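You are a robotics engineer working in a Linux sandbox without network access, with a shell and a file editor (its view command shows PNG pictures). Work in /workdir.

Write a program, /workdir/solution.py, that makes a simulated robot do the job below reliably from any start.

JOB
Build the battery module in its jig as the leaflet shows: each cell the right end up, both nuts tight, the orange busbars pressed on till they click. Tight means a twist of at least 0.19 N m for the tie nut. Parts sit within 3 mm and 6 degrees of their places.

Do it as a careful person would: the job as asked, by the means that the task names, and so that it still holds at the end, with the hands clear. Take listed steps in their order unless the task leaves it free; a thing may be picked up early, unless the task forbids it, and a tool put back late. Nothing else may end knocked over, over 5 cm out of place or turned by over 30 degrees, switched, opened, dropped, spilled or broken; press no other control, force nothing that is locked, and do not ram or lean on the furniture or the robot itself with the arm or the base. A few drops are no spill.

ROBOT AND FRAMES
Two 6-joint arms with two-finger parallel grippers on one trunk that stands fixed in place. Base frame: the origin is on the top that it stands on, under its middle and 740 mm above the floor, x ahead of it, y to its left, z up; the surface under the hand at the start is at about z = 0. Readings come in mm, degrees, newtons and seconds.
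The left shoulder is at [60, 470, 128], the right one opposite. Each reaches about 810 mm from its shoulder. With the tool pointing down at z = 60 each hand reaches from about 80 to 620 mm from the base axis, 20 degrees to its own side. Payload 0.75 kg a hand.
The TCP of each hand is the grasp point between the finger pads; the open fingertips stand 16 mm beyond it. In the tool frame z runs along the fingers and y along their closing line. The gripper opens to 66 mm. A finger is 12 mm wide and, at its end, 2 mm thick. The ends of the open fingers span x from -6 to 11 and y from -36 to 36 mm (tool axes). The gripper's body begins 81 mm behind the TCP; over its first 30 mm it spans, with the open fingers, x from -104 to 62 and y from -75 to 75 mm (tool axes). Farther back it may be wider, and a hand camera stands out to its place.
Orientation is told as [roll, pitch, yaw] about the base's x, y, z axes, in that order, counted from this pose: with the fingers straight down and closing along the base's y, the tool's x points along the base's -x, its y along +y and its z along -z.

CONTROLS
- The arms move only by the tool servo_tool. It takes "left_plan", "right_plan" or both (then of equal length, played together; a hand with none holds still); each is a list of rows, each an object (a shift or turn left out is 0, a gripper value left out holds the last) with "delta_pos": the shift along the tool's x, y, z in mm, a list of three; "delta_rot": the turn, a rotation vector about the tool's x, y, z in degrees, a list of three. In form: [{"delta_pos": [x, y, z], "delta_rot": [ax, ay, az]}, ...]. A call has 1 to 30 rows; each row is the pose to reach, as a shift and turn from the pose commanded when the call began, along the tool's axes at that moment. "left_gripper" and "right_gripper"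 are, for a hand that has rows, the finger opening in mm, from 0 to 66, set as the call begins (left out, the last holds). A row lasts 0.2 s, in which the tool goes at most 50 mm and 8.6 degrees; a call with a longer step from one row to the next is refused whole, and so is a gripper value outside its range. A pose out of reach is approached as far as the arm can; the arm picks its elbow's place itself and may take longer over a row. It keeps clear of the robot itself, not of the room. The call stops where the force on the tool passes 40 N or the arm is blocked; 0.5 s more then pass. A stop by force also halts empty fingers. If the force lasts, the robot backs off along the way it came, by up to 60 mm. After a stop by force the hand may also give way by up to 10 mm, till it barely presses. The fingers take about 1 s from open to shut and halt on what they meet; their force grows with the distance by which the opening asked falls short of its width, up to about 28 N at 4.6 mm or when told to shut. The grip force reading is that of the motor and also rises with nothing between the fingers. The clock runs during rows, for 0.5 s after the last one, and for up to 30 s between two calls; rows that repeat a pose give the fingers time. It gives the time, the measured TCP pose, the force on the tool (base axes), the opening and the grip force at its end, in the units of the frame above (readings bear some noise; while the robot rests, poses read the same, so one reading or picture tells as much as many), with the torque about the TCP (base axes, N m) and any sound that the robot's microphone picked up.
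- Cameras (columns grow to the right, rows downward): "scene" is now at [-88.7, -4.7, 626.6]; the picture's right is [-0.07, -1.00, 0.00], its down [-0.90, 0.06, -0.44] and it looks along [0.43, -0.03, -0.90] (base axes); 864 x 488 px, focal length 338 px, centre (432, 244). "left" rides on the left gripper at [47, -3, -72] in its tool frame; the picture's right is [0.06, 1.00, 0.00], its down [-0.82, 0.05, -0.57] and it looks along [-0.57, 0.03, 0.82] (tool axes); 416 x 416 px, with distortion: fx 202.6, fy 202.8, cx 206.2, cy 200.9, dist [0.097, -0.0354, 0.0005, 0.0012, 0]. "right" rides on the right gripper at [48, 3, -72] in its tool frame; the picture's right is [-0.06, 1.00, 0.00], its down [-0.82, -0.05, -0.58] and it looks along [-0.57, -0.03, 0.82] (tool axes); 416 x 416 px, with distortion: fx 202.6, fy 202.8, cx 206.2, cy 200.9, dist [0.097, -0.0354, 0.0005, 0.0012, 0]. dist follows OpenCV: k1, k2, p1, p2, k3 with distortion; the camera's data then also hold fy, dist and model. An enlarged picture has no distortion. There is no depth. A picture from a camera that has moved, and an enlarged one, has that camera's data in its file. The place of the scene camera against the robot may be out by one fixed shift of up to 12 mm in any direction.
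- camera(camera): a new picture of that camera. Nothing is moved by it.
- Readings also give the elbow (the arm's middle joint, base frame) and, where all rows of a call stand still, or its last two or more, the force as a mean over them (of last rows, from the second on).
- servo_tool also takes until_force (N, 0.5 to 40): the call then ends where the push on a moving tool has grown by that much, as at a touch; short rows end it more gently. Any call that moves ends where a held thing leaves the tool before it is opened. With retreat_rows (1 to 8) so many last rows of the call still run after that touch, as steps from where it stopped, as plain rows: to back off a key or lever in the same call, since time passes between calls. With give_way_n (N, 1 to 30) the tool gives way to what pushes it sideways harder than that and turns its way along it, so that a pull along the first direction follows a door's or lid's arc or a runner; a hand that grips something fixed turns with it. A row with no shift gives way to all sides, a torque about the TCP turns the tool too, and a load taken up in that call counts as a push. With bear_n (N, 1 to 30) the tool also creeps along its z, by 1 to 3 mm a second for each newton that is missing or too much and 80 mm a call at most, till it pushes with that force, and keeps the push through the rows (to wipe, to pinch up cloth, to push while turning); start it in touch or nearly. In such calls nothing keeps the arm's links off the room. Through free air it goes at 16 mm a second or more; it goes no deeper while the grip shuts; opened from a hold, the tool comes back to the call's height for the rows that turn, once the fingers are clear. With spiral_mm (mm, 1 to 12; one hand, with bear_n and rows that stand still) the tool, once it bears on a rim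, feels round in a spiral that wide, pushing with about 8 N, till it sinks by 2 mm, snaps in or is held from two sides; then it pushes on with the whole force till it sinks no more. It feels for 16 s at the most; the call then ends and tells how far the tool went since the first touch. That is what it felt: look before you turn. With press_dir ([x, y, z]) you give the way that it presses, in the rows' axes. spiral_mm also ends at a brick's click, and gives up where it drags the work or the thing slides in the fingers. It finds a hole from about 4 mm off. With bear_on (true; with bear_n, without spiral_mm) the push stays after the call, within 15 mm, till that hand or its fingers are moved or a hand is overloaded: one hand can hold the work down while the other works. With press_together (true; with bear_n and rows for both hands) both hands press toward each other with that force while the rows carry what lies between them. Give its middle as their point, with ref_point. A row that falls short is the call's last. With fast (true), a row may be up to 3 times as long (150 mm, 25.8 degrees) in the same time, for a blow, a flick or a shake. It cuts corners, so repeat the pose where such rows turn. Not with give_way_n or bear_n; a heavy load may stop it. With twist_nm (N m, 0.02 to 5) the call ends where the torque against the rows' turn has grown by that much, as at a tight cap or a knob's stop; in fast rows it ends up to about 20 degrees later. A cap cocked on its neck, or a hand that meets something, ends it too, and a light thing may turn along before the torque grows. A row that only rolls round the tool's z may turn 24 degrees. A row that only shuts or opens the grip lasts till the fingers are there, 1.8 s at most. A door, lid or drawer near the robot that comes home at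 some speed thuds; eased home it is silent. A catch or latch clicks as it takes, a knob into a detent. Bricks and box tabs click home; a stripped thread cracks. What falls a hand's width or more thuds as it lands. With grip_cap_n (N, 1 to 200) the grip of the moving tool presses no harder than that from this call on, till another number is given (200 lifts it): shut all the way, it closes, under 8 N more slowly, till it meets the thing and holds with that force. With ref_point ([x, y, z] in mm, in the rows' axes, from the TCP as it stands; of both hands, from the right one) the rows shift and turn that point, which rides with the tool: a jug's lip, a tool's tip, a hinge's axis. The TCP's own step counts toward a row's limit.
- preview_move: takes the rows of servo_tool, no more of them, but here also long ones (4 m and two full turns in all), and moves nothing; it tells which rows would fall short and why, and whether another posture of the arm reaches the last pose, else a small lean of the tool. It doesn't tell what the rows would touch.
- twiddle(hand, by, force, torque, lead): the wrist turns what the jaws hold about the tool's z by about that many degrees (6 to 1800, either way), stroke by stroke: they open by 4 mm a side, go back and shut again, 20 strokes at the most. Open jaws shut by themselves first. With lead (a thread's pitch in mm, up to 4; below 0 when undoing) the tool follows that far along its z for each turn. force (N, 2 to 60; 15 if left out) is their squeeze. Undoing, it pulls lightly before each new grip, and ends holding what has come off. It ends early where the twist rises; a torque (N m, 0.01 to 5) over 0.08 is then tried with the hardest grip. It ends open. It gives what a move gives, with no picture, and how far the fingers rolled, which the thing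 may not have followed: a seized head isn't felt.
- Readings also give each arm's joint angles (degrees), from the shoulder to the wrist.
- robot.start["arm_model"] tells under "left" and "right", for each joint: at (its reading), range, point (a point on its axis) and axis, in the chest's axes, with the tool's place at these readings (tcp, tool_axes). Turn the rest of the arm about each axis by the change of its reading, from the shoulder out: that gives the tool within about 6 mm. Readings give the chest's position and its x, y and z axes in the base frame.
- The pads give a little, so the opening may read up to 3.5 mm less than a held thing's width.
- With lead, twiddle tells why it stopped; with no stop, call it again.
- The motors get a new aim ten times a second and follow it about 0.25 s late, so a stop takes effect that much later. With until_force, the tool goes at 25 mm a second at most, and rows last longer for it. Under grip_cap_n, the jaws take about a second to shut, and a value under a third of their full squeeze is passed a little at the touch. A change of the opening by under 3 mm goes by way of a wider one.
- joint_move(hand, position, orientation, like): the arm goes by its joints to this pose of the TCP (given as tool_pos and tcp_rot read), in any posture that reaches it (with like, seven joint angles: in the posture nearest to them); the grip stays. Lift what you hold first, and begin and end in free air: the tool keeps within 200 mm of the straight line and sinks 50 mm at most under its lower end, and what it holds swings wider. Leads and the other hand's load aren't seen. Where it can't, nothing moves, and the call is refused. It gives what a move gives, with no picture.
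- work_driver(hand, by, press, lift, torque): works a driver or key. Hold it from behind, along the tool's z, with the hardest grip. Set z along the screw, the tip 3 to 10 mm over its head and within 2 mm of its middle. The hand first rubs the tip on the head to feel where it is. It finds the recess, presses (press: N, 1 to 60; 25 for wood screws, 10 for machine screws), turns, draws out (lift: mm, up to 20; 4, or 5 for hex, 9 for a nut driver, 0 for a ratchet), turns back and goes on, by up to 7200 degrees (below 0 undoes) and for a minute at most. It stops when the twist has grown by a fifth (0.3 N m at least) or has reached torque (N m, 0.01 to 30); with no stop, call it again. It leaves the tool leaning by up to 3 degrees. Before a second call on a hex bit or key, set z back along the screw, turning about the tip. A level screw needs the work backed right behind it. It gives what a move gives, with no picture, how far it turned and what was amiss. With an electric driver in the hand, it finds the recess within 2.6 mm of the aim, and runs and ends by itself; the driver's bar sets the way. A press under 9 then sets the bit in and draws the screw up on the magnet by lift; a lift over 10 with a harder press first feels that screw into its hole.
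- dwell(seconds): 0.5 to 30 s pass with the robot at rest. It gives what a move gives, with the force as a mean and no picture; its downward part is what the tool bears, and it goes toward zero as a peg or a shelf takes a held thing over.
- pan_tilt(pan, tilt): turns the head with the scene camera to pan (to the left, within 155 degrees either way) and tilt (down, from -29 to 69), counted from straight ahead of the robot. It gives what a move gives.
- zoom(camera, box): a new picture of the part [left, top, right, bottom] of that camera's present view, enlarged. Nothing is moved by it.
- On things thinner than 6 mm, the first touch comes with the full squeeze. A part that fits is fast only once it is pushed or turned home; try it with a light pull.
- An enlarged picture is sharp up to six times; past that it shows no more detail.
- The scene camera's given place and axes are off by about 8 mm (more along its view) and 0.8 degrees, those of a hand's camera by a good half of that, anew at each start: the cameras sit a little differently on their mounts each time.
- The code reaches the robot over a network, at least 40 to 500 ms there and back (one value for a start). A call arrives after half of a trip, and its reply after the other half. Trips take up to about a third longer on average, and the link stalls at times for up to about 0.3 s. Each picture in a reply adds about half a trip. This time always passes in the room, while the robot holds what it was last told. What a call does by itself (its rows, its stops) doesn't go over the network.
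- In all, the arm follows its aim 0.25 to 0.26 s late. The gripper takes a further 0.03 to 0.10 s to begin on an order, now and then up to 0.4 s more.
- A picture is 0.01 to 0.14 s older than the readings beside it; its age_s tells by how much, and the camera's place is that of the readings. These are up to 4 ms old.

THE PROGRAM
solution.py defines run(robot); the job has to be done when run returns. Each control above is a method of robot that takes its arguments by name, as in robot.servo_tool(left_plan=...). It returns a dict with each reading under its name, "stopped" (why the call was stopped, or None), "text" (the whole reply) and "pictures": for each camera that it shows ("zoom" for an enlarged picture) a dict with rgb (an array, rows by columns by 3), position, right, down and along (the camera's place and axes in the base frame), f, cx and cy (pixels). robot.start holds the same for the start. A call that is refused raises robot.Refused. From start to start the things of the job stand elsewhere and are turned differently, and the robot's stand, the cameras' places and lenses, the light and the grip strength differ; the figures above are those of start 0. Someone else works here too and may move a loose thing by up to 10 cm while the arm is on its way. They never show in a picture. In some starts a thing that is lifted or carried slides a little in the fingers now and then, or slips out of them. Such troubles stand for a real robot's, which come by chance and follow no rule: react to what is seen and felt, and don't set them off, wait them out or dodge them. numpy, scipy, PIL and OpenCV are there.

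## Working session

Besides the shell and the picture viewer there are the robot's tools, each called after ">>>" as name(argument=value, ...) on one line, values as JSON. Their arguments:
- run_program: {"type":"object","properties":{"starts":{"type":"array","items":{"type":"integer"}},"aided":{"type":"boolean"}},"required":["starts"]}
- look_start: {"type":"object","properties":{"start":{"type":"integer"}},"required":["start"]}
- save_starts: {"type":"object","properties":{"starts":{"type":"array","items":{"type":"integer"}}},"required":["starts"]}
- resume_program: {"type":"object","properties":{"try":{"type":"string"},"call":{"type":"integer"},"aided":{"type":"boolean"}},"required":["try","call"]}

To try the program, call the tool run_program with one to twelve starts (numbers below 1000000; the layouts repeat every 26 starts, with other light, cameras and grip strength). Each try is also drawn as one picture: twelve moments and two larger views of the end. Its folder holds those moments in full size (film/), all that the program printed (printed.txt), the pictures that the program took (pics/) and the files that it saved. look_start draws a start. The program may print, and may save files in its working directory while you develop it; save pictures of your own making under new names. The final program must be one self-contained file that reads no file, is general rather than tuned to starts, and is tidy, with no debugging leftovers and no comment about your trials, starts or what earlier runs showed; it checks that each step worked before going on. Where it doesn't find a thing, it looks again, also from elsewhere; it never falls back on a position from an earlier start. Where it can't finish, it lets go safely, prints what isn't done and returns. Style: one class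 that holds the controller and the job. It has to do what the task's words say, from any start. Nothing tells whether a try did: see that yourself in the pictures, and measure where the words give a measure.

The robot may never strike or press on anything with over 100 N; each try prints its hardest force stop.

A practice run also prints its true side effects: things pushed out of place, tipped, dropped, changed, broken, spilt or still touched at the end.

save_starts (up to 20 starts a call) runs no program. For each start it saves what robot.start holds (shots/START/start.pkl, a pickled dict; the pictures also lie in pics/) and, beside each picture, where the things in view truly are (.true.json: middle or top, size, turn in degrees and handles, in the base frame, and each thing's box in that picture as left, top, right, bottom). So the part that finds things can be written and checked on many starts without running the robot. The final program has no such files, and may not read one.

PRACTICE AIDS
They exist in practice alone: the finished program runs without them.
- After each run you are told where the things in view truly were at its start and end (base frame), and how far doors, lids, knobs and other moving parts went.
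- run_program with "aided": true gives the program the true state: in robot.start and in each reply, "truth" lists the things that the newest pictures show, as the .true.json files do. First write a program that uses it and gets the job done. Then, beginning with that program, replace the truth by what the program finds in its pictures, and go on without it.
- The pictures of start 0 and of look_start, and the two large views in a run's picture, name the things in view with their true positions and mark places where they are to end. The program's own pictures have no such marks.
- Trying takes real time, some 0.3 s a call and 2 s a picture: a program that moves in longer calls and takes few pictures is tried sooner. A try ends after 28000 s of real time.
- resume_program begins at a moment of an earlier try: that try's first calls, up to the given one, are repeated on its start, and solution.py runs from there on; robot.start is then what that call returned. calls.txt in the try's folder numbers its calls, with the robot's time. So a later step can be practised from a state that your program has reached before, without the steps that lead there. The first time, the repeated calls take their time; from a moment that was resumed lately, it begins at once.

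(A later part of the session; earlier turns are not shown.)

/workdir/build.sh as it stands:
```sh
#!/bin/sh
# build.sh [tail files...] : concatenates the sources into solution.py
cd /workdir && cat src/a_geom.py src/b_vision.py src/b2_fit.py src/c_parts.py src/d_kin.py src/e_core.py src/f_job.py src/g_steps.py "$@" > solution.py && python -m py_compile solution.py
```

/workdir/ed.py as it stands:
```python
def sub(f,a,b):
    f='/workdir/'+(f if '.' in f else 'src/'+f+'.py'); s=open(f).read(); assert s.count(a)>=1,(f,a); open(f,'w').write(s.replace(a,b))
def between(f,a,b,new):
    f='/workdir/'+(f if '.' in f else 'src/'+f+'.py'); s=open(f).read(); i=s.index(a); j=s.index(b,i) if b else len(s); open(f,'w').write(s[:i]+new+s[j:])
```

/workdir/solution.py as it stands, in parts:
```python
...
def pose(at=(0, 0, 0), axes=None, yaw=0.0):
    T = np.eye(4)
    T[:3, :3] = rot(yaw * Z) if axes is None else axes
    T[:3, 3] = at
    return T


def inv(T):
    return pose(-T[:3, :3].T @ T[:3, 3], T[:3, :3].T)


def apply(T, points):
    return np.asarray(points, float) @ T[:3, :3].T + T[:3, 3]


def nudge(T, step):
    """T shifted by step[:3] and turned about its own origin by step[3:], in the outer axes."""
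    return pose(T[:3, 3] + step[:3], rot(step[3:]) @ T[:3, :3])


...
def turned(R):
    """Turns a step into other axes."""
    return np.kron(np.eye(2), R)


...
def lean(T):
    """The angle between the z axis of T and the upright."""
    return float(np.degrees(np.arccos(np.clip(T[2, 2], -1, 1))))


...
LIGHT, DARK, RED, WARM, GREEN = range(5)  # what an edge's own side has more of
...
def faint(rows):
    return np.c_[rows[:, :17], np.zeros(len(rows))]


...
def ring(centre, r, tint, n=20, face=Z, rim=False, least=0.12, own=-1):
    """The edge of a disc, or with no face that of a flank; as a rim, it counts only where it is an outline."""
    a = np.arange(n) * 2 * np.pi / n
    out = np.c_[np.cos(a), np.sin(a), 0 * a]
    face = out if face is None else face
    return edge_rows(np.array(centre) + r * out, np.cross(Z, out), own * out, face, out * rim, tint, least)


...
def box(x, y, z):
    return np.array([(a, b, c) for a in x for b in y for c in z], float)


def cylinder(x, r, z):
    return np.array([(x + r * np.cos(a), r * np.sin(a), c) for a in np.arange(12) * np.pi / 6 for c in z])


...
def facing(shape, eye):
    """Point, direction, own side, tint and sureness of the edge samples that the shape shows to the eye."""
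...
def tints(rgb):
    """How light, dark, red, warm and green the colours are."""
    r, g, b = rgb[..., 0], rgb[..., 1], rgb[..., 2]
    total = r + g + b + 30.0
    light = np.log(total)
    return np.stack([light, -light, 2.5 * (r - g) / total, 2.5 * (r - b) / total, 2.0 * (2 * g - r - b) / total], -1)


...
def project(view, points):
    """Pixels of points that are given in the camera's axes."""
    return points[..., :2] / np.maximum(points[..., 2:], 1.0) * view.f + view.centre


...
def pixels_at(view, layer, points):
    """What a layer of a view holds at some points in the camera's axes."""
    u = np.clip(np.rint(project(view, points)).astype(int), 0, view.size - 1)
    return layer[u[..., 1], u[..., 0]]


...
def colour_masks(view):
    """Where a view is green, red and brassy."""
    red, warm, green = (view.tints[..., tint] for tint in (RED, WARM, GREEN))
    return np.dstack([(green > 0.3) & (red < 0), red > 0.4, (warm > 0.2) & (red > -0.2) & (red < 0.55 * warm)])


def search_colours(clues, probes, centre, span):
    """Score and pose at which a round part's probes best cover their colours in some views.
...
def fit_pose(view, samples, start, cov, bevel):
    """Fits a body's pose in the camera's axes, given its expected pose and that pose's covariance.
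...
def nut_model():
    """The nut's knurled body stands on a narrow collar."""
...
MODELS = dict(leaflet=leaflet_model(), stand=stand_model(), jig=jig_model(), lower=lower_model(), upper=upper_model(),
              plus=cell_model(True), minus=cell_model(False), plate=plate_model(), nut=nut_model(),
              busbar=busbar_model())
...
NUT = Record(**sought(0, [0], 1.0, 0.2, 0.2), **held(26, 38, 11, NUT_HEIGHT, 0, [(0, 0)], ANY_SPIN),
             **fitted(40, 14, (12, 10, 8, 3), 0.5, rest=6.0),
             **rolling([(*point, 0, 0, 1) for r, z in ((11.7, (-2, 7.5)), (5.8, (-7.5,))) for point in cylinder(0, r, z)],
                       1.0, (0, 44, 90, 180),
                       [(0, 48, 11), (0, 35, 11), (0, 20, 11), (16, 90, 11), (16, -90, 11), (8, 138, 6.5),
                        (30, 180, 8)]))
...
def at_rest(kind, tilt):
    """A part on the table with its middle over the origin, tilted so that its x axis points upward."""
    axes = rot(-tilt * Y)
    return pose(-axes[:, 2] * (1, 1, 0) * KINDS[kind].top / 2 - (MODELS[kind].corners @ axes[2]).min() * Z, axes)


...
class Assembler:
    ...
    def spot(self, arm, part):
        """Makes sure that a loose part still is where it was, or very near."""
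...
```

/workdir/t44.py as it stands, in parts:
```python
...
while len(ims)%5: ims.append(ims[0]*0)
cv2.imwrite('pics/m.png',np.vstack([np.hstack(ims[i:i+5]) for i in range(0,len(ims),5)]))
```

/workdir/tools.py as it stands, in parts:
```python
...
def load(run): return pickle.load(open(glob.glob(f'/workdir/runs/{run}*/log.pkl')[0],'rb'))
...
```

```bash
cd /workdir; cat > t45.py <<'E'
import pickle,glob,sys,re
from solution import *
np.set_printoptions(precision=0,suppress=True,linewidth=170)
for d in sorted(glob.glob(f'runs/{sys.argv[1]}*')):
    last=None; out=[]
    L=open(d+'/log.txt').read().split('\n')
    for i,l in enumerate(L):
        if '** scores' in l:
            tr=L[i+2].split('truth')[1] if 'truth' in L[i+2] else '?'
            if tr==last and tr!='?': continue
            last=tr
            v=np.array(re.findall(r'-?\d+\.?\d*',L[i+1].split('nut 0')[1]),float)
            m=[x for x in L[i+2:i+4] if 'sees nut' in x]
            print(d[-3:],l.split()[0],l.split('scores')[1],v[:3],'tilt',round(np.degrees(np.arccos(v[5]))),'| true',tr,'|',' '.join(m[0].split()[4:8]) if m else '')
E
python t45.py 048
```

```text
156 [71]  [77.4, 81.9, 82.9, 79.6] [ 564. -288.   12.] tilt 90 | true ? | ok n=65 share=0.62 surp=0.6
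156 [96]  [77.8, 83.5, 84.2, 79.6] [ 566. -289.   12.] tilt 90 | true ? | ok n=71 share=0.53 surp=3.8
156 [121]  [78.0, 84.0, 84.3, 79.5] [ 566. -289.   12.] tilt 90 | true ? | NO n=72 share=0.42 surp=2.9
156 [166]  [82.8, 86.6, 88.3, 78.2] [158.  78.  12.] tilt 90 | true ? | NO n=64 share=0.34 surp=2.1
156 [191]  [82.0, 85.2, 87.8, 77.8] [159.  78.  13.] tilt 90 | true ? | NO n=65 share=0.38 surp=2.1
156 [225]  [72.8, 79.4, 78.5, 70.1] [ 403. -216.   10.] tilt 44 | true ? | ok n=71 share=1.00 surp=3.6
156 [306]  [84.7, 88.1, 88.7, 77.9] [ 386. -188.   13.] tilt 90 | true ? | NO n=65 share=0.34 surp=3.2
156 [345]  [78.7, 82.5, 80.8, 79.2] [ 557. -318.   10.] tilt 44 | true ? | NO n=70 share=0.37 surp=1.6
156 [372]  [79.0, 82.0, 80.7, 82.3] [ 465. -320.    9.] tilt 180 | true ? | ok n=67 share=0.82 surp=1.6
156 [443]  [84.8, 88.3, 88.7, 78.3] [ 432. -241.   12.] tilt 90 | true ? | NO n=67 share=0.43 surp=2.8
156 [479]  [83.3, 86.8, 87.8, 77.8] [ 493. -289.   12.] tilt 90 | true ? | ok n=71 share=0.60 surp=3.6
156 [502]  [82.8, 86.6, 87.5, 77.8] [ 492. -290.   12.] tilt 90 | true ? | NO n=70 share=0.34 surp=2.3
157 [74]  [88.4, 90.9, 91.1, 81.9] [ 396. -243.   12.] tilt 90 | true ? | ok n=65 share=0.79 surp=3.0
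157 [97]  [88.0, 90.6, 90.8, 81.8] [ 396. -244.   12.] tilt 90 | true ? | ok n=65 share=0.55 surp=4.5
157 [122]  [88.2, 90.5, 90.9, 81.6] [ 396. -245.   12.] tilt 90 | true ? | ok n=65 share=0.69 surp=3.6
157 [145]  [88.1, 90.4, 91.0, 81.8] [ 396. -245.   12.] tilt 90 | true ? | ok n=65 share=0.66 surp=3.8
157 [170]  [87.8, 90.5, 90.7, 81.4] [ 395. -245.   12.] tilt 90 | true ? | ok n=64 share=0.66 surp=2.9
157 [193]  [88.0, 90.2, 90.8, 81.6] [ 395. -246.   12.] tilt 90 | true ? | ok n=66 share=0.67 surp=4.0
157 [216]  [88.1, 90.2, 90.9, 81.8] [ 395. -246.   12.] tilt 90 | true ? | ok n=65 share=0.62 surp=4.7
157 [239]  [88.1, 90.3, 90.9, 81.5] [ 395. -246.   12.] tilt 90 | true ? | ok n=65 share=0.66 surp=4.4
157 [264]  [88.0, 90.4, 90.8, 81.1] [ 395. -246.   12.] tilt 90 | true ? | ok n=65 share=0.55 surp=3.5
157 [289]  [88.2, 90.5, 90.9, 81.3] [ 395. -246.   12.] tilt 90 | true ? | ok n=65 share=0.62 surp=3.3
157 [314]  [88.1, 90.5, 91.0, 81.6] [ 395. -246.   12.] tilt 90 | true ? | ok n=65 share=0.69 surp=4.8
157 [337]  [87.9, 90.4, 90.9, 81.3] [ 395. -247.   12.] tilt 90 | true ? | ok n=65 share=0.59 surp=4.1
157 [364]  [87.8, 90.4, 90.7, 81.2] [ 394. -247.   12.] tilt 90 | true ? | ok n=63 share=0.75 surp=3.0
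157 [387]  [87.8, 90.3, 90.8, 81.1] [ 395. -247.   12.] tilt 90 | true ? | ok n=65 share=0.66 surp=3.6
157 [410]  [87.7, 90.3, 90.8, 80.9] [ 394. -247.   12.] tilt 90 | true ? | ok n=65 share=0.79 surp=3.2
157 [435]  [87.8, 90.5, 90.8, 81.1] [ 394. -247.   12.] tilt 90 | true ? | ok n=65 share=0.76 surp=3.8
157 [458]  [87.8, 90.4, 90.8, 80.9] [ 394. -247.   12.] tilt 90 | true ? | ok n=65 share=0.66 surp=4.4
157 [481]  [88.1, 90.7, 90.9, 81.3] [ 394. -247.   12.] tilt 90 | true ? | ok n=63 share=0.64 surp=3.0
157 [506]  [88.0, 90.3, 90.9, 81.0] [ 394. -248.   12.] tilt 90 | true ? | ok n=65 share=0.72 surp=3.7
157 [531]  [87.8, 90.4, 90.8, 80.8] [ 394. -248.   12.] tilt 90 | true ? | ok n=65 share=0.69 surp=3.8
157 [554]  [87.9, 90.5, 90.8, 80.7] [ 394. -248.   12.] tilt 90 | true ? | ok n=65 share=0.76 surp=3.4
159 [70]  [64.9, 76.7, 77.4, 63.9] [ 437. -237.   13.] tilt 90 | true ? | ok n=65 share=1.00 surp=0.5
159 [108]  [87.0, 89.7, 90.2, 81.1] [ 424. -254.   12.] tilt 90 | true ? | ok n=65 share=0.59 surp=3.4
159 [131]  [87.1, 89.5, 90.5, 81.1] [ 424. -254.   12.] tilt 90 | true ? | ok n=65 share=0.52 surp=4.2
159 [156]  [87.1, 89.6, 90.7, 81.1] [ 424. -254.   12.] tilt 90 | true ? | ok n=65 share=0.52 surp=4.3
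159 [179]  [87.3, 89.8, 90.6, 80.8] [ 423. -255.   12.] tilt 90 | true ? | NO n=65 share=0.41 surp=4.1
159 [214]  [86.9, 89.4, 90.2, 81.1] [ 488. -231.   12.] tilt 90 | true ? | ok n=65 share=0.52 surp=3.8
159 [237]  [87.0, 89.7, 90.1, 81.9] [ 488. -232.   12.] tilt 90 | true ? | ok n=65 share=0.76 surp=3.9
159 [262]  [86.8, 89.7, 90.1, 81.0] [ 488. -232.   12.] tilt 90 | true ? | ok n=66 share=0.57 surp=3.5
159 [288]  [87.0, 89.4, 90.1, 81.1] [ 488. -232.   12.] tilt 90 | true ? | ok n=65 share=0.62 surp=3.7
159 [311]  [87.2, 89.8, 90.2, 81.4] [ 487. -233.   12.] tilt 90 | true ? | ok n=65 share=0.69 surp=3.3
159 [336]  [87.0, 89.4, 90.1, 80.5] [ 488. -233.   12.] tilt 90 | true ? | ok n=65 share=0.55 surp=3.8
159 [362]  [87.4, 89.7, 90.2, 81.3] [ 488. -233.   12.] tilt 90 | true ? | ok n=65 share=0.52 surp=4.4
159 [385]  [87.0, 89.7, 89.9, 80.9] [ 488. -230.   12.] tilt 90 | true ? | ok n=71 share=0.54 surp=3.3
159 [410]  [87.1, 89.9, 90.0, 80.6] [ 488. -233.   12.] tilt 90 | true ? | NO n=65 share=0.34 surp=3.0
159 [445]  [87.3, 89.7, 90.1, 81.0] [ 440. -253.   12.] tilt 90 | true ? | ok n=65 share=0.72 surp=3.7
159 [468]  [87.1, 89.5, 90.2, 81.0] [ 440. -253.   12.] tilt 90 | true ? | ok n=65 share=0.72 surp=3.6
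159 [493]  [87.0, 89.4, 90.3, 80.9] [ 440. -254.   12.] tilt 90 | true ? | ok n=65 share=0.59 surp=4.2
159 [519]  [87.1, 89.8, 90.2, 80.9] [ 440. -254.   12.] tilt 90 | true ? | ok n=65 share=0.66 surp=3.6
159 [542]  [87.3, 89.9, 90.5, 81.0] [ 440. -254.   12.] tilt 90 | true ? | NO n=65 share=0.45 surp=3.9
159 [574]  [86.6, 89.3, 89.6, 79.2] [ 457. -280.   13.] tilt 90 | true ? | ok n=65 share=0.55 surp=3.5
159 [597]  [86.7, 89.7, 89.9, 79.7] [ 457. -280.   12.] tilt 90 | true ? | ok n=65 share=0.55 surp=4.4
161 [73]  [81.7, 84.4, 82.4, 83.1] [ 460. -242.   10.] tilt 44 | true ? | ok n=72 share=0.53 surp=2.7
161 [96]  [80.1, 82.9, 81.1, 83.6] [ 463. -240.    9.] tilt 180 | true ? | NO n=68 share=0.37 surp=2.3
161 [129]  [82.5, 85.3, 83.9, 84.6] [ 404. -308.   10.] tilt 44 | true ? | NO n=71 share=0.29 surp=3.2
161 [152]  [81.9, 84.4, 82.9, 84.4] [ 454. -384.   10.] tilt 44 | true ? | NO n=71 share=0.33 surp=1.8
161 [184]  [80.7, 83.2, 83.2, 83.2] [ 368. -234.   10.] tilt 180 | true ? | ok n=51 share=0.85 surp=1.0
161 [227]  [57.2, 71.1, 75.5, 56.0] [137. -86.  14.] tilt 90 | true ? | ok n=65 share=1.00 surp=0.7
161 [269]  [60.7, 72.4, 77.5, 61.0] [ 159. -186.   13.] tilt 90 | true ? | ok n=65 share=0.69 surp=0.9
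161 [328]  [87.1, 89.8, 90.3, 81.9] [477. -56.  12.] tilt 90 | true ? | NO n=72 share=0.36 surp=2.1
161 [382]  [86.4, 89.3, 90.0, 81.2] [ 461. -234.   12.] tilt 90 | true ? | NO n=69 share=0.29 surp=1.3
161 [416]  [63.2, 74.1, 77.9, 62.1] [ 500. -222.   12.] tilt 90 | true ? | ok n=65 share=1.00 surp=1.1
161 [444]  [62.6, 73.3, 77.5, 62.0] [ 499. -222.   12.] tilt 90 | true ? | ok n=65 share=1.00 surp=1.0
161 [476]  [70.2, 74.8, 74.3, 59.1] [ 521. -155.   10.] tilt 44 | true ? | ok n=71 share=0.86 surp=4.5
163 [70]  [77.6, 82.4, 81.7, 84.5] [ 478. -232.    9.] tilt 180 | true ? | NO n=67 share=0.41 surp=2.7
163 [105]  [83.4, 84.8, 84.5, 87.6] [ 402. -160.   10.] tilt 180 | true ? | NO n=67 share=0.46 surp=2.0
163 [138]  [59.7, 70.0, 81.0, 60.4] [ 543. -247.   14.] tilt 90 | true ? | ok n=70 share=0.89 surp=0.9
163 [210]  [89.6, 90.6, 91.6, 85.3] [ 394. -214.   13.] tilt 90 | true ? | ok n=71 share=0.64 surp=2.7
163 [233]  [89.4, 90.5, 91.5, 85.2] [ 393. -217.   12.] tilt 90 | true ? | ok n=65 share=0.55 surp=3.8
163 [258]  [89.5, 90.7, 91.7, 85.4] [ 393. -218.   12.] tilt 90 | true ? | NO n=65 share=0.34 surp=2.7
163 [291]  [82.3, 85.9, 88.9, 80.5] [ 470. -255.   12.] tilt 90 | true ? | NO n=71 share=0.34 surp=3.6
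163 [322]  [86.7, 89.3, 90.2, 83.0] [ 447. -255.   12.] tilt 90 | true ? | NO n=71 share=0.29 surp=2.6
166 [70]  [73.3, 78.7, 78.7, 79.6] [ 423. -252.    9.] tilt 180 | true ? | NO n=67 share=0.40 surp=2.5
166 [102]  [59.2, 70.3, 76.4, 60.3] [ 547. -249.   13.] tilt 90 | true ? | ok n=71 share=0.86 surp=0.7
166 [144]  [86.6, 89.3, 89.5, 80.2] [ 422. -206.   12.] tilt 90 | true ? | ok n=65 share=0.72 surp=2.6
166 [167]  [86.6, 89.4, 89.8, 80.3] [ 423. -207.   12.] tilt 90 | true ? | ok n=65 share=0.62 surp=4.3
166 [190]  [86.1, 89.1, 89.4, 80.4] [ 425. -205.   12.] tilt 90 | true ? | ok n=71 share=0.58 surp=3.0
166 [213]  [86.2, 88.8, 89.2, 80.4] [ 425. -206.   12.] tilt 90 | true ? | ok n=70 share=0.57 surp=3.1
166 [238]  [85.4, 88.8, 89.1, 80.1] [ 423. -205.   12.] tilt 90 | true ? | NO n=70 share=0.49 surp=3.3
166 [271]  [66.3, 69.8, 71.2, 57.2] [ 501. -165.   12.] tilt 90 | true ? | ok n=65 share=0.52 surp=1.7
166 [294]  [68.0, 72.2, 74.3, 58.4] [ 502. -164.   12.] tilt 90 | true ? | NO n=65 share=0.45 surp=1.4
166 [344]  [81.1, 83.7, 81.7, 84.3] [ 535. -235.   10.] tilt 180 | true ? | NO n=67 share=0.26 surp=1.7
166 [393]  [76.6, 82.5, 81.2, 76.4] [ 488. -225.   10.] tilt 44 | true ? | ok n=66 share=1.00 surp=3.5
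166 [443]  [63.6, 73.1, 77.8, 60.9] [ 511. -249.   14.] tilt 90 | true ? | ok n=65 share=1.00 surp=0.8
166 [506]  [83.9, 88.3, 88.9, 80.5] [ 422. -204.   12.] tilt 90 | true ? | NO n=70 share=0.26 surp=2.9
```

```bash
cd /workdir; cat > t46.py <<'E'
import pickle,glob,sys,re
from solution import *
np.set_printoptions(precision=2,suppress=True,linewidth=170)
def mk(c,spot,blur):
    rgb=cv2.imdecode(c['im'],1)[:,:,::-1].astype(np.float32)
    view=Record(rgb=rgb,tints=tints(rgb),size=np.array(rgb.shape[1::-1]),f=c['f'],centre=c['centre'])
    colours=np.float32(colour_masks(view)-0.3)
    return Record(view=view,inward=c['inward'],colours=cv2.GaussianBlur(colours,(0,0),blur*view.f/apply(c['inward'],spot)[2]))
names='156:71 156:166 156:225 156:306 156:345 156:372 156:443 156:479 157:74 159:70 159:108 159:214 161:73 161:129 161:184 161:227 161:269 161:328 161:416 161:476 163:70 163:105 163:138 163:210 163:291 166:70 166:102 166:271 166:344 166:393'.split()
spec=NUT; ims=[]
for nm in names:
    s,n=nm.split(':'); d=pickle.load(open(f'runs/048_start{s}/clues_{n}.pkl','rb')); spot=d['spot']
    clues=[mk(c,spot,4.0 if i==0 else spec.blur) for i,c in enumerate(d['clues'])]
    res=[]
    for tilt in spec.rests:
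        z=apply(at_rest('nut',tilt),8.5*Z)[2]
        sc,M=search_colours(clues,spec.probes,np.r_[spot[:2],z,0,tilt],np.array([40,40,1,180,0]))
        T=M@pose(-8.5*Z); sh=[]; su=[]
        for c in clues[1:]:
            t=c.inward@T; f=fit_pose(c.view,facing(MODELS['nut'],inv(t)[:3,3]),t,np.diag([1,1,1,4,4,4.]),0.15); sh.append(f.share); su.append(f.surprise)
        res.append((np.mean(sh),np.mean(su),tilt,T))
    b=max(res,key=lambda r:r[0]-0.05*r[1])
    print(nm,' '.join(f'{r[2]}:{r[0]:.2f}/{r[1]:.1f}' for r in res),'->',b[2])
    c=clues[1]; t=c.inward@b[3]; u=project(c.view,t[:3,3]+t[:3,2]*8).astype(int); r=45
    im=cv2.resize(cv2.copyMakeBorder(c.view.rgb[:,:,::-1].astype(np.uint8),99,99,99,99,0)[u[1]-r+99:u[1]+r+99,u[0]-r+99:u[0]+r+99],(180,180),interpolation=cv2.INTER_CUBIC)
    for p in project(c.view,apply(t,facing(MODELS['nut'],inv(t)[:3,3])[0])): cv2.circle(im,tuple(int(v) for v in (p-u+r+.5)*2),0,(255,255,0),-1)
    cv2.putText(im,f'{nm} {b[2]}',(3,13),0,0.45,(0,255,255),1); ims.append(im)
cv2.imwrite('pics/m.png',np.vstack([np.hstack(ims[i:i+6]) for i in range(0,len(ims),6)]))
E
time python t46.py
```

```text
156:71 0:0.54/3.6 44:0.95/5.0 90:0.45/2.5 180:0.77/3.6 -> 44
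156:166 0:0.76/3.3 44:0.38/3.4 90:0.73/5.7 180:0.87/3.5 -> 180
156:225 0:0.60/3.9 44:0.86/2.6 90:0.70/5.0 180:0.63/3.3 -> 44
156:306 0:0.77/1.3 44:0.54/4.4 90:0.51/4.0 180:0.85/6.9 -> 0
156:345 0:0.74/1.6 44:0.46/3.6 90:0.49/2.6 180:0.57/5.4 -> 0
156:372 0:0.76/2.2 44:0.51/4.1 90:0.36/2.8 180:0.49/5.6 -> 0
156:443 0:0.77/1.3 44:0.50/4.1 90:0.39/2.6 180:0.87/8.9 -> 0
156:479 0:0.72/1.5 44:0.56/4.6 90:0.51/4.2 180:0.84/8.2 -> 0
157:74 0:0.70/1.0 44:0.50/2.5 90:0.43/3.7 180:0.89/6.0 -> 0
159:70 0:0.45/2.8 44:0.73/4.4 90:0.80/3.4 180:0.52/3.3 -> 90
159:108 0:0.79/1.1 44:0.54/3.5 90:0.48/3.7 180:0.62/3.9 -> 0
159:214 0:0.75/1.3 44:0.44/4.0 90:0.45/2.9 180:0.76/6.3 -> 0
161:73 0:0.72/1.9 44:0.48/4.9 90:0.45/2.1 180:0.85/7.2 -> 0
161:129 0:0.60/1.9 44:0.53/3.5 90:0.34/3.0 180:0.81/7.2 -> 0
161:184 0:0.71/1.9 44:0.61/4.0 90:0.55/3.7 180:0.83/4.1 -> 180
161:227 0:0.48/1.8 44:0.64/4.5 90:0.98/1.3 180:0.49/3.7 -> 90
161:269 0:0.51/2.4 44:0.60/4.1 90:0.89/1.7 180:0.57/3.8 -> 90
161:328 0:0.66/1.5 44:0.55/3.2 90:0.49/3.0 180:0.80/6.4 -> 0
161:416 0:0.52/1.4 44:0.68/4.3 90:0.91/1.9 180:0.51/3.0 -> 90
161:476 0:0.45/2.5 44:0.89/2.7 90:0.65/4.2 180:0.60/3.3 -> 44
163:70 0:0.89/2.3 44:0.57/4.4 90:0.44/3.3 180:0.85/5.4 -> 0
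163:105 0:0.84/2.2 44:0.54/4.0 90:0.40/2.7 180:0.78/5.2 -> 0
163:138 0:0.80/1.2 44:0.58/4.0 90:0.51/2.4 180:0.90/3.6 -> 0
163:210 0:0.81/1.2 44:0.51/3.4 90:0.52/3.5 180:0.80/2.1 -> 0
163:291 0:0.76/1.7 44:0.68/3.7 90:0.39/2.9 180:0.68/3.3 -> 0
166:70 0:0.78/2.2 44:0.63/4.4 90:0.38/4.4 180:0.84/4.8 -> 0
166:102 0:0.35/5.1 44:0.50/5.0 90:0.85/3.4 180:0.48/3.4 -> 90
166:271 0:0.66/1.0 44:0.69/4.2 90:0.37/3.9 180:0.89/2.9 -> 180
166:344 0:0.69/2.2 44:0.58/3.6 90:0.42/3.5 180:0.75/5.5 -> 0
166:393 0:0.69/5.2 44:0.97/3.6 90:0.59/3.2 180:0.78/3.0 -> 44
real	1m10.307s
user	1m21.479s
sys	0m3.377s
```

View /workdir/pics/m.png

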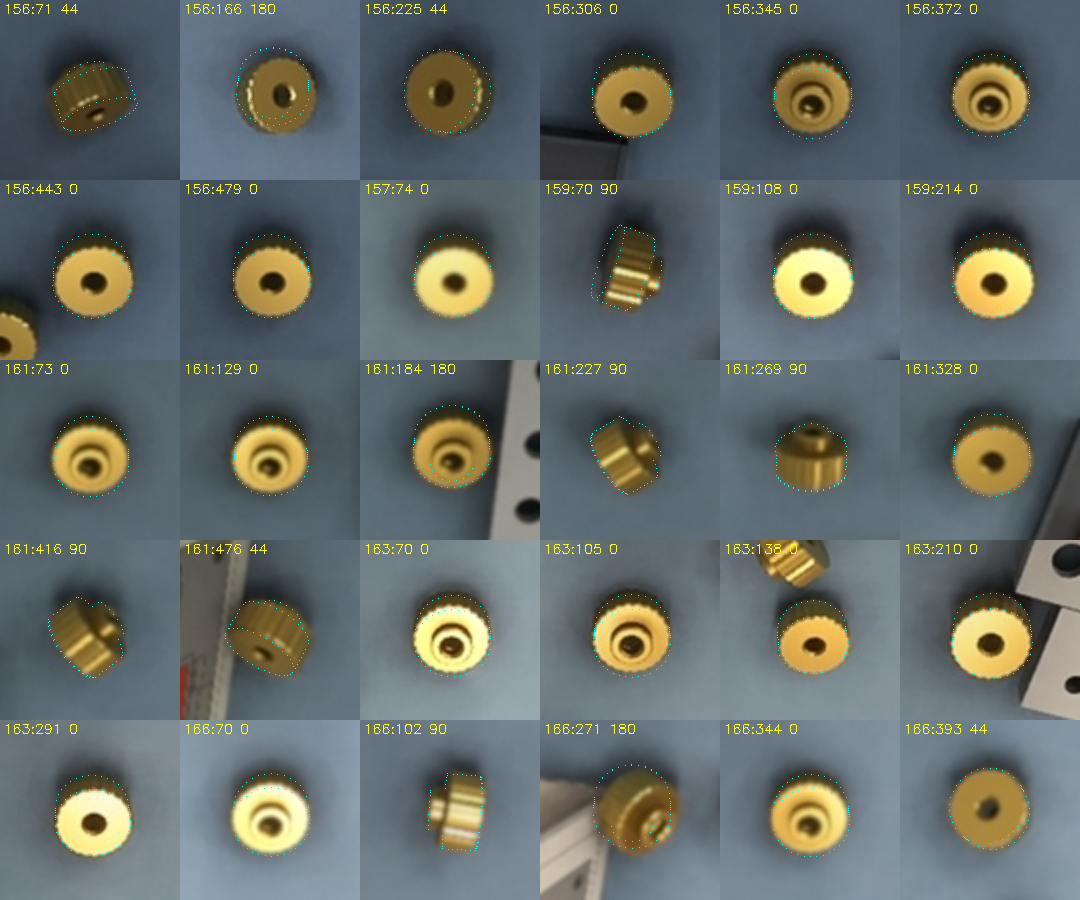

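```bash
cd /workdir; python - <<'E'
from ed import *
between('c_parts','def nut_model','    solids = [cylinder(0, 12.7','''def nut_model():
    """The nut's knurled body stands on a narrow collar; its faces are brighter than its flanks."""
    edges = [ring((0, 0, 16.7), 12.7, WARM, 36, rim=True), ring((0, 0, 5.7), 12.7, WARM, 36, -Z, True),
             ring((0, 0, 16.15), 3.3, DARK, 12), ring((0, 0, 0.85), 3.3, DARK, 12, -Z, least=0.3),
             faint(ring((0, 0, 16.3), 12.7, LIGHT, 36, None, least=0.2))]
    for r, z in ((12.7, 6.1), (6.8, 0.3)):
        edges.append(faint(ring((0, 0, z), r, LIGHT, 36, None, least=0.65)))
        edges[-1][:, 9:12] = (edges[-1][:, 9:12] - Z) / np.sqrt(2)
''')
E
./build.sh devtail.py x9.py; cat > t47.py <<'E'
import pickle,glob,sys,re
from solution import *
np.set_printoptions(precision=2,suppress=True,linewidth=170)
def mk(c,spot,blur):
    rgb=cv2.imdecode(c['im'],1)[:,:,::-1].astype(np.float32)
    view=Record(rgb=rgb,tints=tints(rgb),size=np.array(rgb.shape[1::-1]),f=c['f'],centre=c['centre'])
    colours=np.float32(colour_masks(view)-0.3)
    return Record(view=view,inward=c['inward'],colours=cv2.GaussianBlur(colours,(0,0),blur*view.f/apply(c['inward'],spot)[2]))
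names='156:71:44 156:166:44 156:225:44 156:306:0 156:345:180 156:372:180 156:443:0 156:479:0 157:74:0 159:70:90 159:108:0 159:214:0 161:73:180 161:129:180 161:184:180 161:227:90 161:269:90 161:328:0 161:416:90 161:476:44 163:70:180 163:105:180 163:138:90 163:210:0 163:291:0 166:70:180 166:102:90 166:271:0 166:344:180 166:393:44'.split()
def trial(clues,T):
    shares=[]
    for c in clues:
        t=c.inward@T; A=turned(c.inward[:3,:3])
        samples=list(facing(MODELS['nut'],inv(t)[:3,3])); samples[4]=samples[4]|True
        f=fit_pose(c.view,samples,t,A@np.diag(np.square([2.5,2.5,0.5,1,1,8]))@A.T,0.15)
        T=inv(c.inward)@nudge(t,f.step); shares.append(f.share)
    return np.mean(shares),T
ims=[]
for nm in names:
    s,n,true=nm.split(':'); d=pickle.load(open(f'runs/048_start{s}/clues_{n}.pkl','rb')); spot=d['spot']
    clues=[mk(c,spot,6.0) for i,c in enumerate(d['clues'])]
    grid=spot*(1,1,0)+box(np.arange(-20,21.),np.arange(-20,21.),[12])
    mid=grid[sum(pixels_at(c.view,c.colours[...,2],apply(c.inward,grid)) for c in clues[1:]).argmax()]*(1,1,0)
    res=[]
    for tilt in (0,44,90,180):
        res.append(max(((*trial(clues[1:],pose(mid,yaw=yaw)@at_rest('nut',tilt)),tilt) for yaw in (range(0,360,30) if tilt%180 else (0,))),key=lambda r:r[0]))
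    b=max(res,key=lambda r:r[0])
    print(nm,' '.join(f'{r[2]}:{r[0]:.2f}' for r in res),'->',b[2],'' if b[2]==int(true) else 'WRONG', round(lean(b[1])))
    c=clues[3]; t=c.inward@b[1]; u=project(c.view,t[:3,3]+t[:3,2]*8).astype(int); r=45
    im=cv2.resize(cv2.copyMakeBorder(c.view.rgb[:,:,::-1].astype(np.uint8),99,99,99,99,0)[u[1]-r+99:u[1]+r+99,u[0]-r+99:u[0]+r+99],(180,180),interpolation=cv2.INTER_CUBIC)
    for p in project(c.view,apply(t,facing(MODELS['nut'],inv(t)[:3,3])[0])): cv2.circle(im,tuple(int(v) for v in (p-u+r+.5)*2),0,(255,255,0),-1)
    cv2.putText(im,f'{nm} {b[2]}',(3,13),0,0.45,(0,255,255),1); ims.append(im)
cv2.imwrite('pics/m.png',np.vstack([np.hstack(ims[i:i+6]) for i in range(0,len(ims),6)]))
E
time python t47.py
```

```text
156:71:44 0:0.57 44:0.94 90:0.50 180:0.51 -> 44  39
156:166:44 0:0.70 44:0.92 90:0.48 180:0.58 -> 44  40
156:225:44 0:0.57 44:0.88 90:0.55 180:0.47 -> 44  40
156:306:0 0:0.83 44:0.65 90:0.53 180:0.60 -> 0  2
156:345:180 0:0.82 44:0.64 90:0.49 180:0.76 -> 0 WRONG 1
156:372:180 0:0.86 44:0.67 90:0.50 180:0.77 -> 0 WRONG 1
156:443:0 0:0.86 44:0.69 90:0.49 180:0.61 -> 0  1
156:479:0 0:0.82 44:0.66 90:0.44 180:0.60 -> 0  1
157:74:0 0:0.81 44:0.69 90:0.51 180:0.60 -> 0  2
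159:70:90 0:0.47 44:0.60 90:0.70 180:0.50 -> 90  88
159:108:0 0:0.84 44:0.67 90:0.52 180:0.65 -> 0  0
159:214:0 0:0.85 44:0.68 90:0.52 180:0.68 -> 0  1
161:73:180 0:0.80 44:0.66 90:0.51 180:0.76 -> 0 WRONG 2
161:129:180 0:0.77 44:0.71 90:0.51 180:0.73 -> 0 WRONG 1
161:184:180 0:0.80 44:0.67 90:0.53 180:0.76 -> 0 WRONG 1
161:227:90 0:0.51 44:0.58 90:0.72 180:0.48 -> 90  91
161:269:90 0:0.55 44:0.60 90:0.65 180:0.47 -> 90  94
161:328:0 0:0.81 44:0.69 90:0.51 180:0.57 -> 0  2
161:416:90 0:0.45 44:0.64 90:0.72 180:0.47 -> 90  89
161:476:44 0:0.52 44:0.83 90:0.62 180:0.39 -> 44  38
163:70:180 0:0.88 44:0.72 90:0.51 180:0.81 -> 0 WRONG 1
163:105:180 0:0.89 44:0.66 90:0.53 180:0.79 -> 0 WRONG 0
163:138:90 0:0.48 44:0.59 90:0.78 180:0.43 -> 90  90
163:210:0 0:0.87 44:0.64 90:0.52 180:0.69 -> 0  0
163:291:0 0:0.83 44:0.67 90:0.46 180:0.60 -> 0  2
166:70:180 0:0.87 44:0.73 90:0.48 180:0.77 -> 0 WRONG 2
166:102:90 0:0.42 44:0.54 90:0.70 180:0.41 -> 90  89
166:271:0 0:0.70 44:0.88 90:0.52 180:0.61 -> 44 WRONG 37
166:344:180 0:0.81 44:0.63 90:0.48 180:0.75 -> 0 WRONG 2
166:393:44 0:0.67 44:0.91 90:0.50 180:0.50 -> 44  39
real	0m22.960s
user	0m45.344s
sys	0m0.108s
```

View /workdir/pics/m.png

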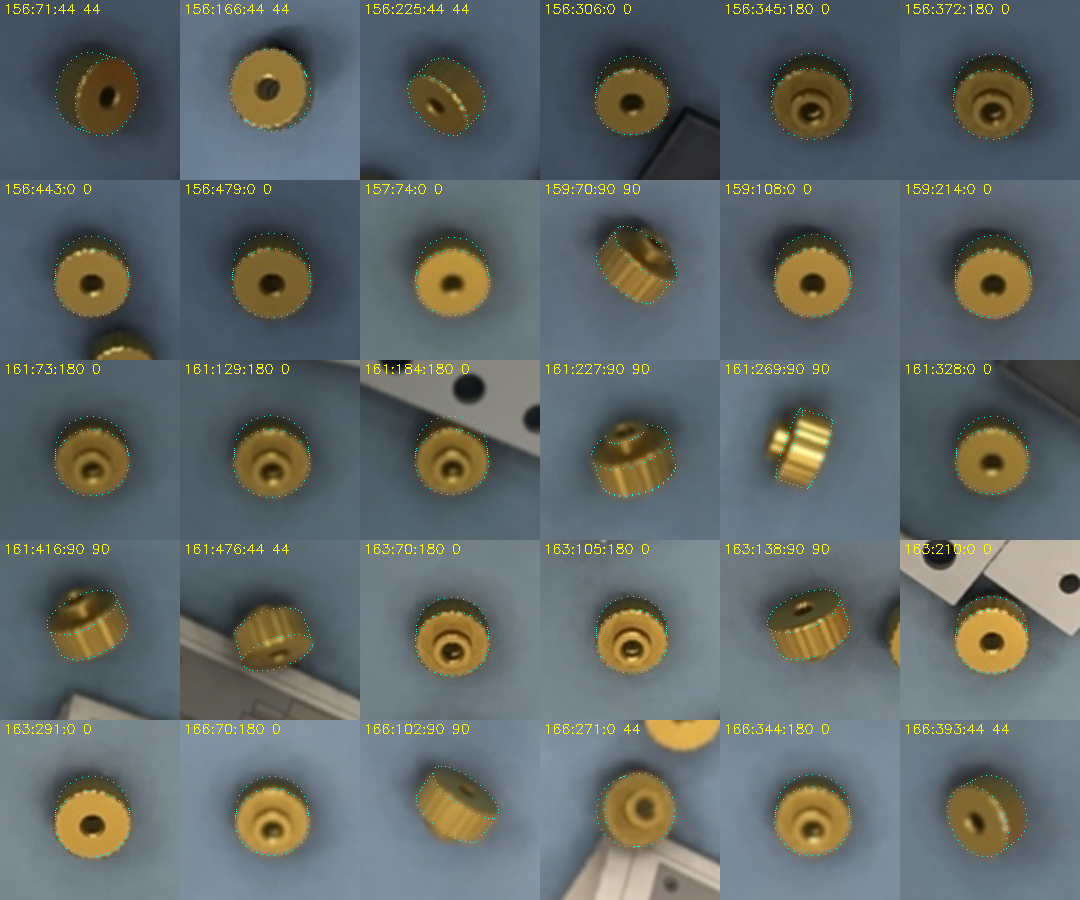

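```bash
cd /workdir && wc -l src/*.py && cat t47.py && cat x9.py
```

```text
   89 src/a_geom.py
   65 src/b2_fit.py
  248 src/b_vision.py
  198 src/c_parts.py
  160 src/d_kin.py
  312 src/e_core.py
  183 src/f_job.py
  412 src/g_steps.py
 1667 total
import pickle,glob,sys,re
from solution import *
np.set_printoptions(precision=2,suppress=True,linewidth=170)
def mk(c,spot,blur):
    rgb=cv2.imdecode(c['im'],1)[:,:,::-1].astype(np.float32)
    view=Record(rgb=rgb,tints=tints(rgb),size=np.array(rgb.shape[1::-1]),f=c['f'],centre=c['centre'])
    colours=np.float32(colour_masks(view)-0.3)
    return Record(view=view,inward=c['inward'],colours=cv2.GaussianBlur(colours,(0,0),blur*view.f/apply(c['inward'],spot)[2]))
names='156:71:44 156:166:44 156:225:44 156:306:0 156:345:180 156:372:180 156:443:0 156:479:0 157:74:0 159:70:90 159:108:0 159:214:0 161:73:180 161:129:180 161:184:180 161:227:90 161:269:90 161:328:0 161:416:90 161:476:44 163:70:180 163:105:180 163:138:90 163:210:0 163:291:0 166:70:180 166:102:90 166:271:0 166:344:180 166:393:44'.split()
def trial(clues,T):
    shares=[]
    for c in clues:
        t=c.inward@T; A=turned(c.inward[:3,:3])
        samples=list(facing(MODELS['nut'],inv(t)[:3,3])); samples[4]=samples[4]|True
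        f=fit_pose(c.view,samples,t,A@np.diag(np.square([2.5,2.5,0.5,1,1,8]))@A.T,0.15)
        T=inv(c.inward)@nudge(t,f.step); shares.append(f.share)
    return np.mean(shares),T
ims=[]
for nm in names:
    s,n,true=nm.split(':'); d=pickle.load(open(f'runs/048_start{s}/clues_{n}.pkl','rb')); spot=d['spot']
    clues=[mk(c,spot,6.0) for i,c in enumerate(d['clues'])]
    grid=spot*(1,1,0)+box(np.arange(-20,21.),np.arange(-20,21.),[12])
    mid=grid[sum(pixels_at(c.view,c.colours[...,2],apply(c.inward,grid)) for c in clues[1:]).argmax()]*(1,1,0)
    res=[]
    for tilt in (0,44,90,180):
        res.append(max(((*trial(clues[1:],pose(mid,yaw=yaw)@at_rest('nut',tilt)),tilt) for yaw in (range(0,360,30) if tilt%180 else (0,))),key=lambda r:r[0]))
    b=max(res,key=lambda r:r[0])
    print(nm,' '.join(f'{r[2]}:{r[0]:.2f}' for r in res),'->',b[2],'' if b[2]==int(true) else 'WRONG', round(lean(b[1])))
    c=clues[3]; t=c.inward@b[1]; u=project(c.view,t[:3,3]+t[:3,2]*8).astype(int); r=45
    im=cv2.resize(cv2.copyMakeBorder(c.view.rgb[:,:,::-1].astype(np.uint8),99,99,99,99,0)[u[1]-r+99:u[1]+r+99,u[0]-r+99:u[0]+r+99],(180,180),interpolation=cv2.INTER_CUBIC)
    for p in project(c.view,apply(t,facing(MODELS['nut'],inv(t)[:3,3])[0])): cv2.circle(im,tuple(int(v) for v in (p-u+r+.5)*2),0,(255,255,0),-1)
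    cv2.putText(im,f'{nm} {b[2]}',(3,13),0,0.45,(0,255,255),1); ims.append(im)
cv2.imwrite('pics/m.png',np.vstack([np.hstack(ims[i:i+6]) for i in range(0,len(ims),6)]))
class NutDropper(Dev):
    def true_nut(s, near):
        ts = [t for t in s.robot.truth or [] if 'nut' in t['name']]
        return min(ts, key=lambda t: norm(np.subtract(t['centre'], near))) if ts else None
    def feed_in(s, arm, place):
        if s.left == 0: raise SystemExit
        s.left -= 1
        part = arm.load; t = s.true_nut(s.where(part)[:3, 3]); s.say('** HELD', t and (t['centre'], t['tilt']))
        at = np.r_[s.rng.uniform(380, 500), s.rng.uniform(200, 300) * arm.side, s.rng.uniform(40, 130)]
        if arm.side > 0: at[:2] = s.rng.uniform(130, 200), s.rng.uniform(60, 120)
        s.travel(arm, hand_pose(at, heading(arm.chain.points[0] - at) + s.rng.uniform(-90, 90), s.rng.uniform(0, 45)))
        s.grip(arm, 34); s.grip(arm, 0); s.say('** DROP', at.round()); s.tried = []
        raise RuntimeError('dropped on purpose')
    def note(s, *a):
        super().note(*a)
        if a[0] == 'stray':
            t = s.true_nut(a[3])
            if t: s.say('** truth', t['centre'], t['yaw'], t['tilt'])
TRIES = 22
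def run(robot):
    s = NutDropper(robot); s.rng = np.random.default_rng(int(robot.start['left_tool_pos'][0] * 10)); s.left = 6
    try:
        s.persist('the jig', s.set_up)
        s.forget(s.loose('nut')[1]) if 0 else None
        place = Record(name='a nut', kind='nut', on='jig', seat=pose((106, 0, 89)))
        keep = s.loose('nut')[0]; other = s.loose('nut')[1]
        loose = s.loose
        s.loose = lambda kind: [p for p in loose(kind) if p is not other]
        s.todo = [p for p in s.todo if p.kind != 'nut'] + [place]
        s.persist('a nut', lambda: s.install(place))
    except SystemExit:
        pass
    finally:
        s.finish()
```

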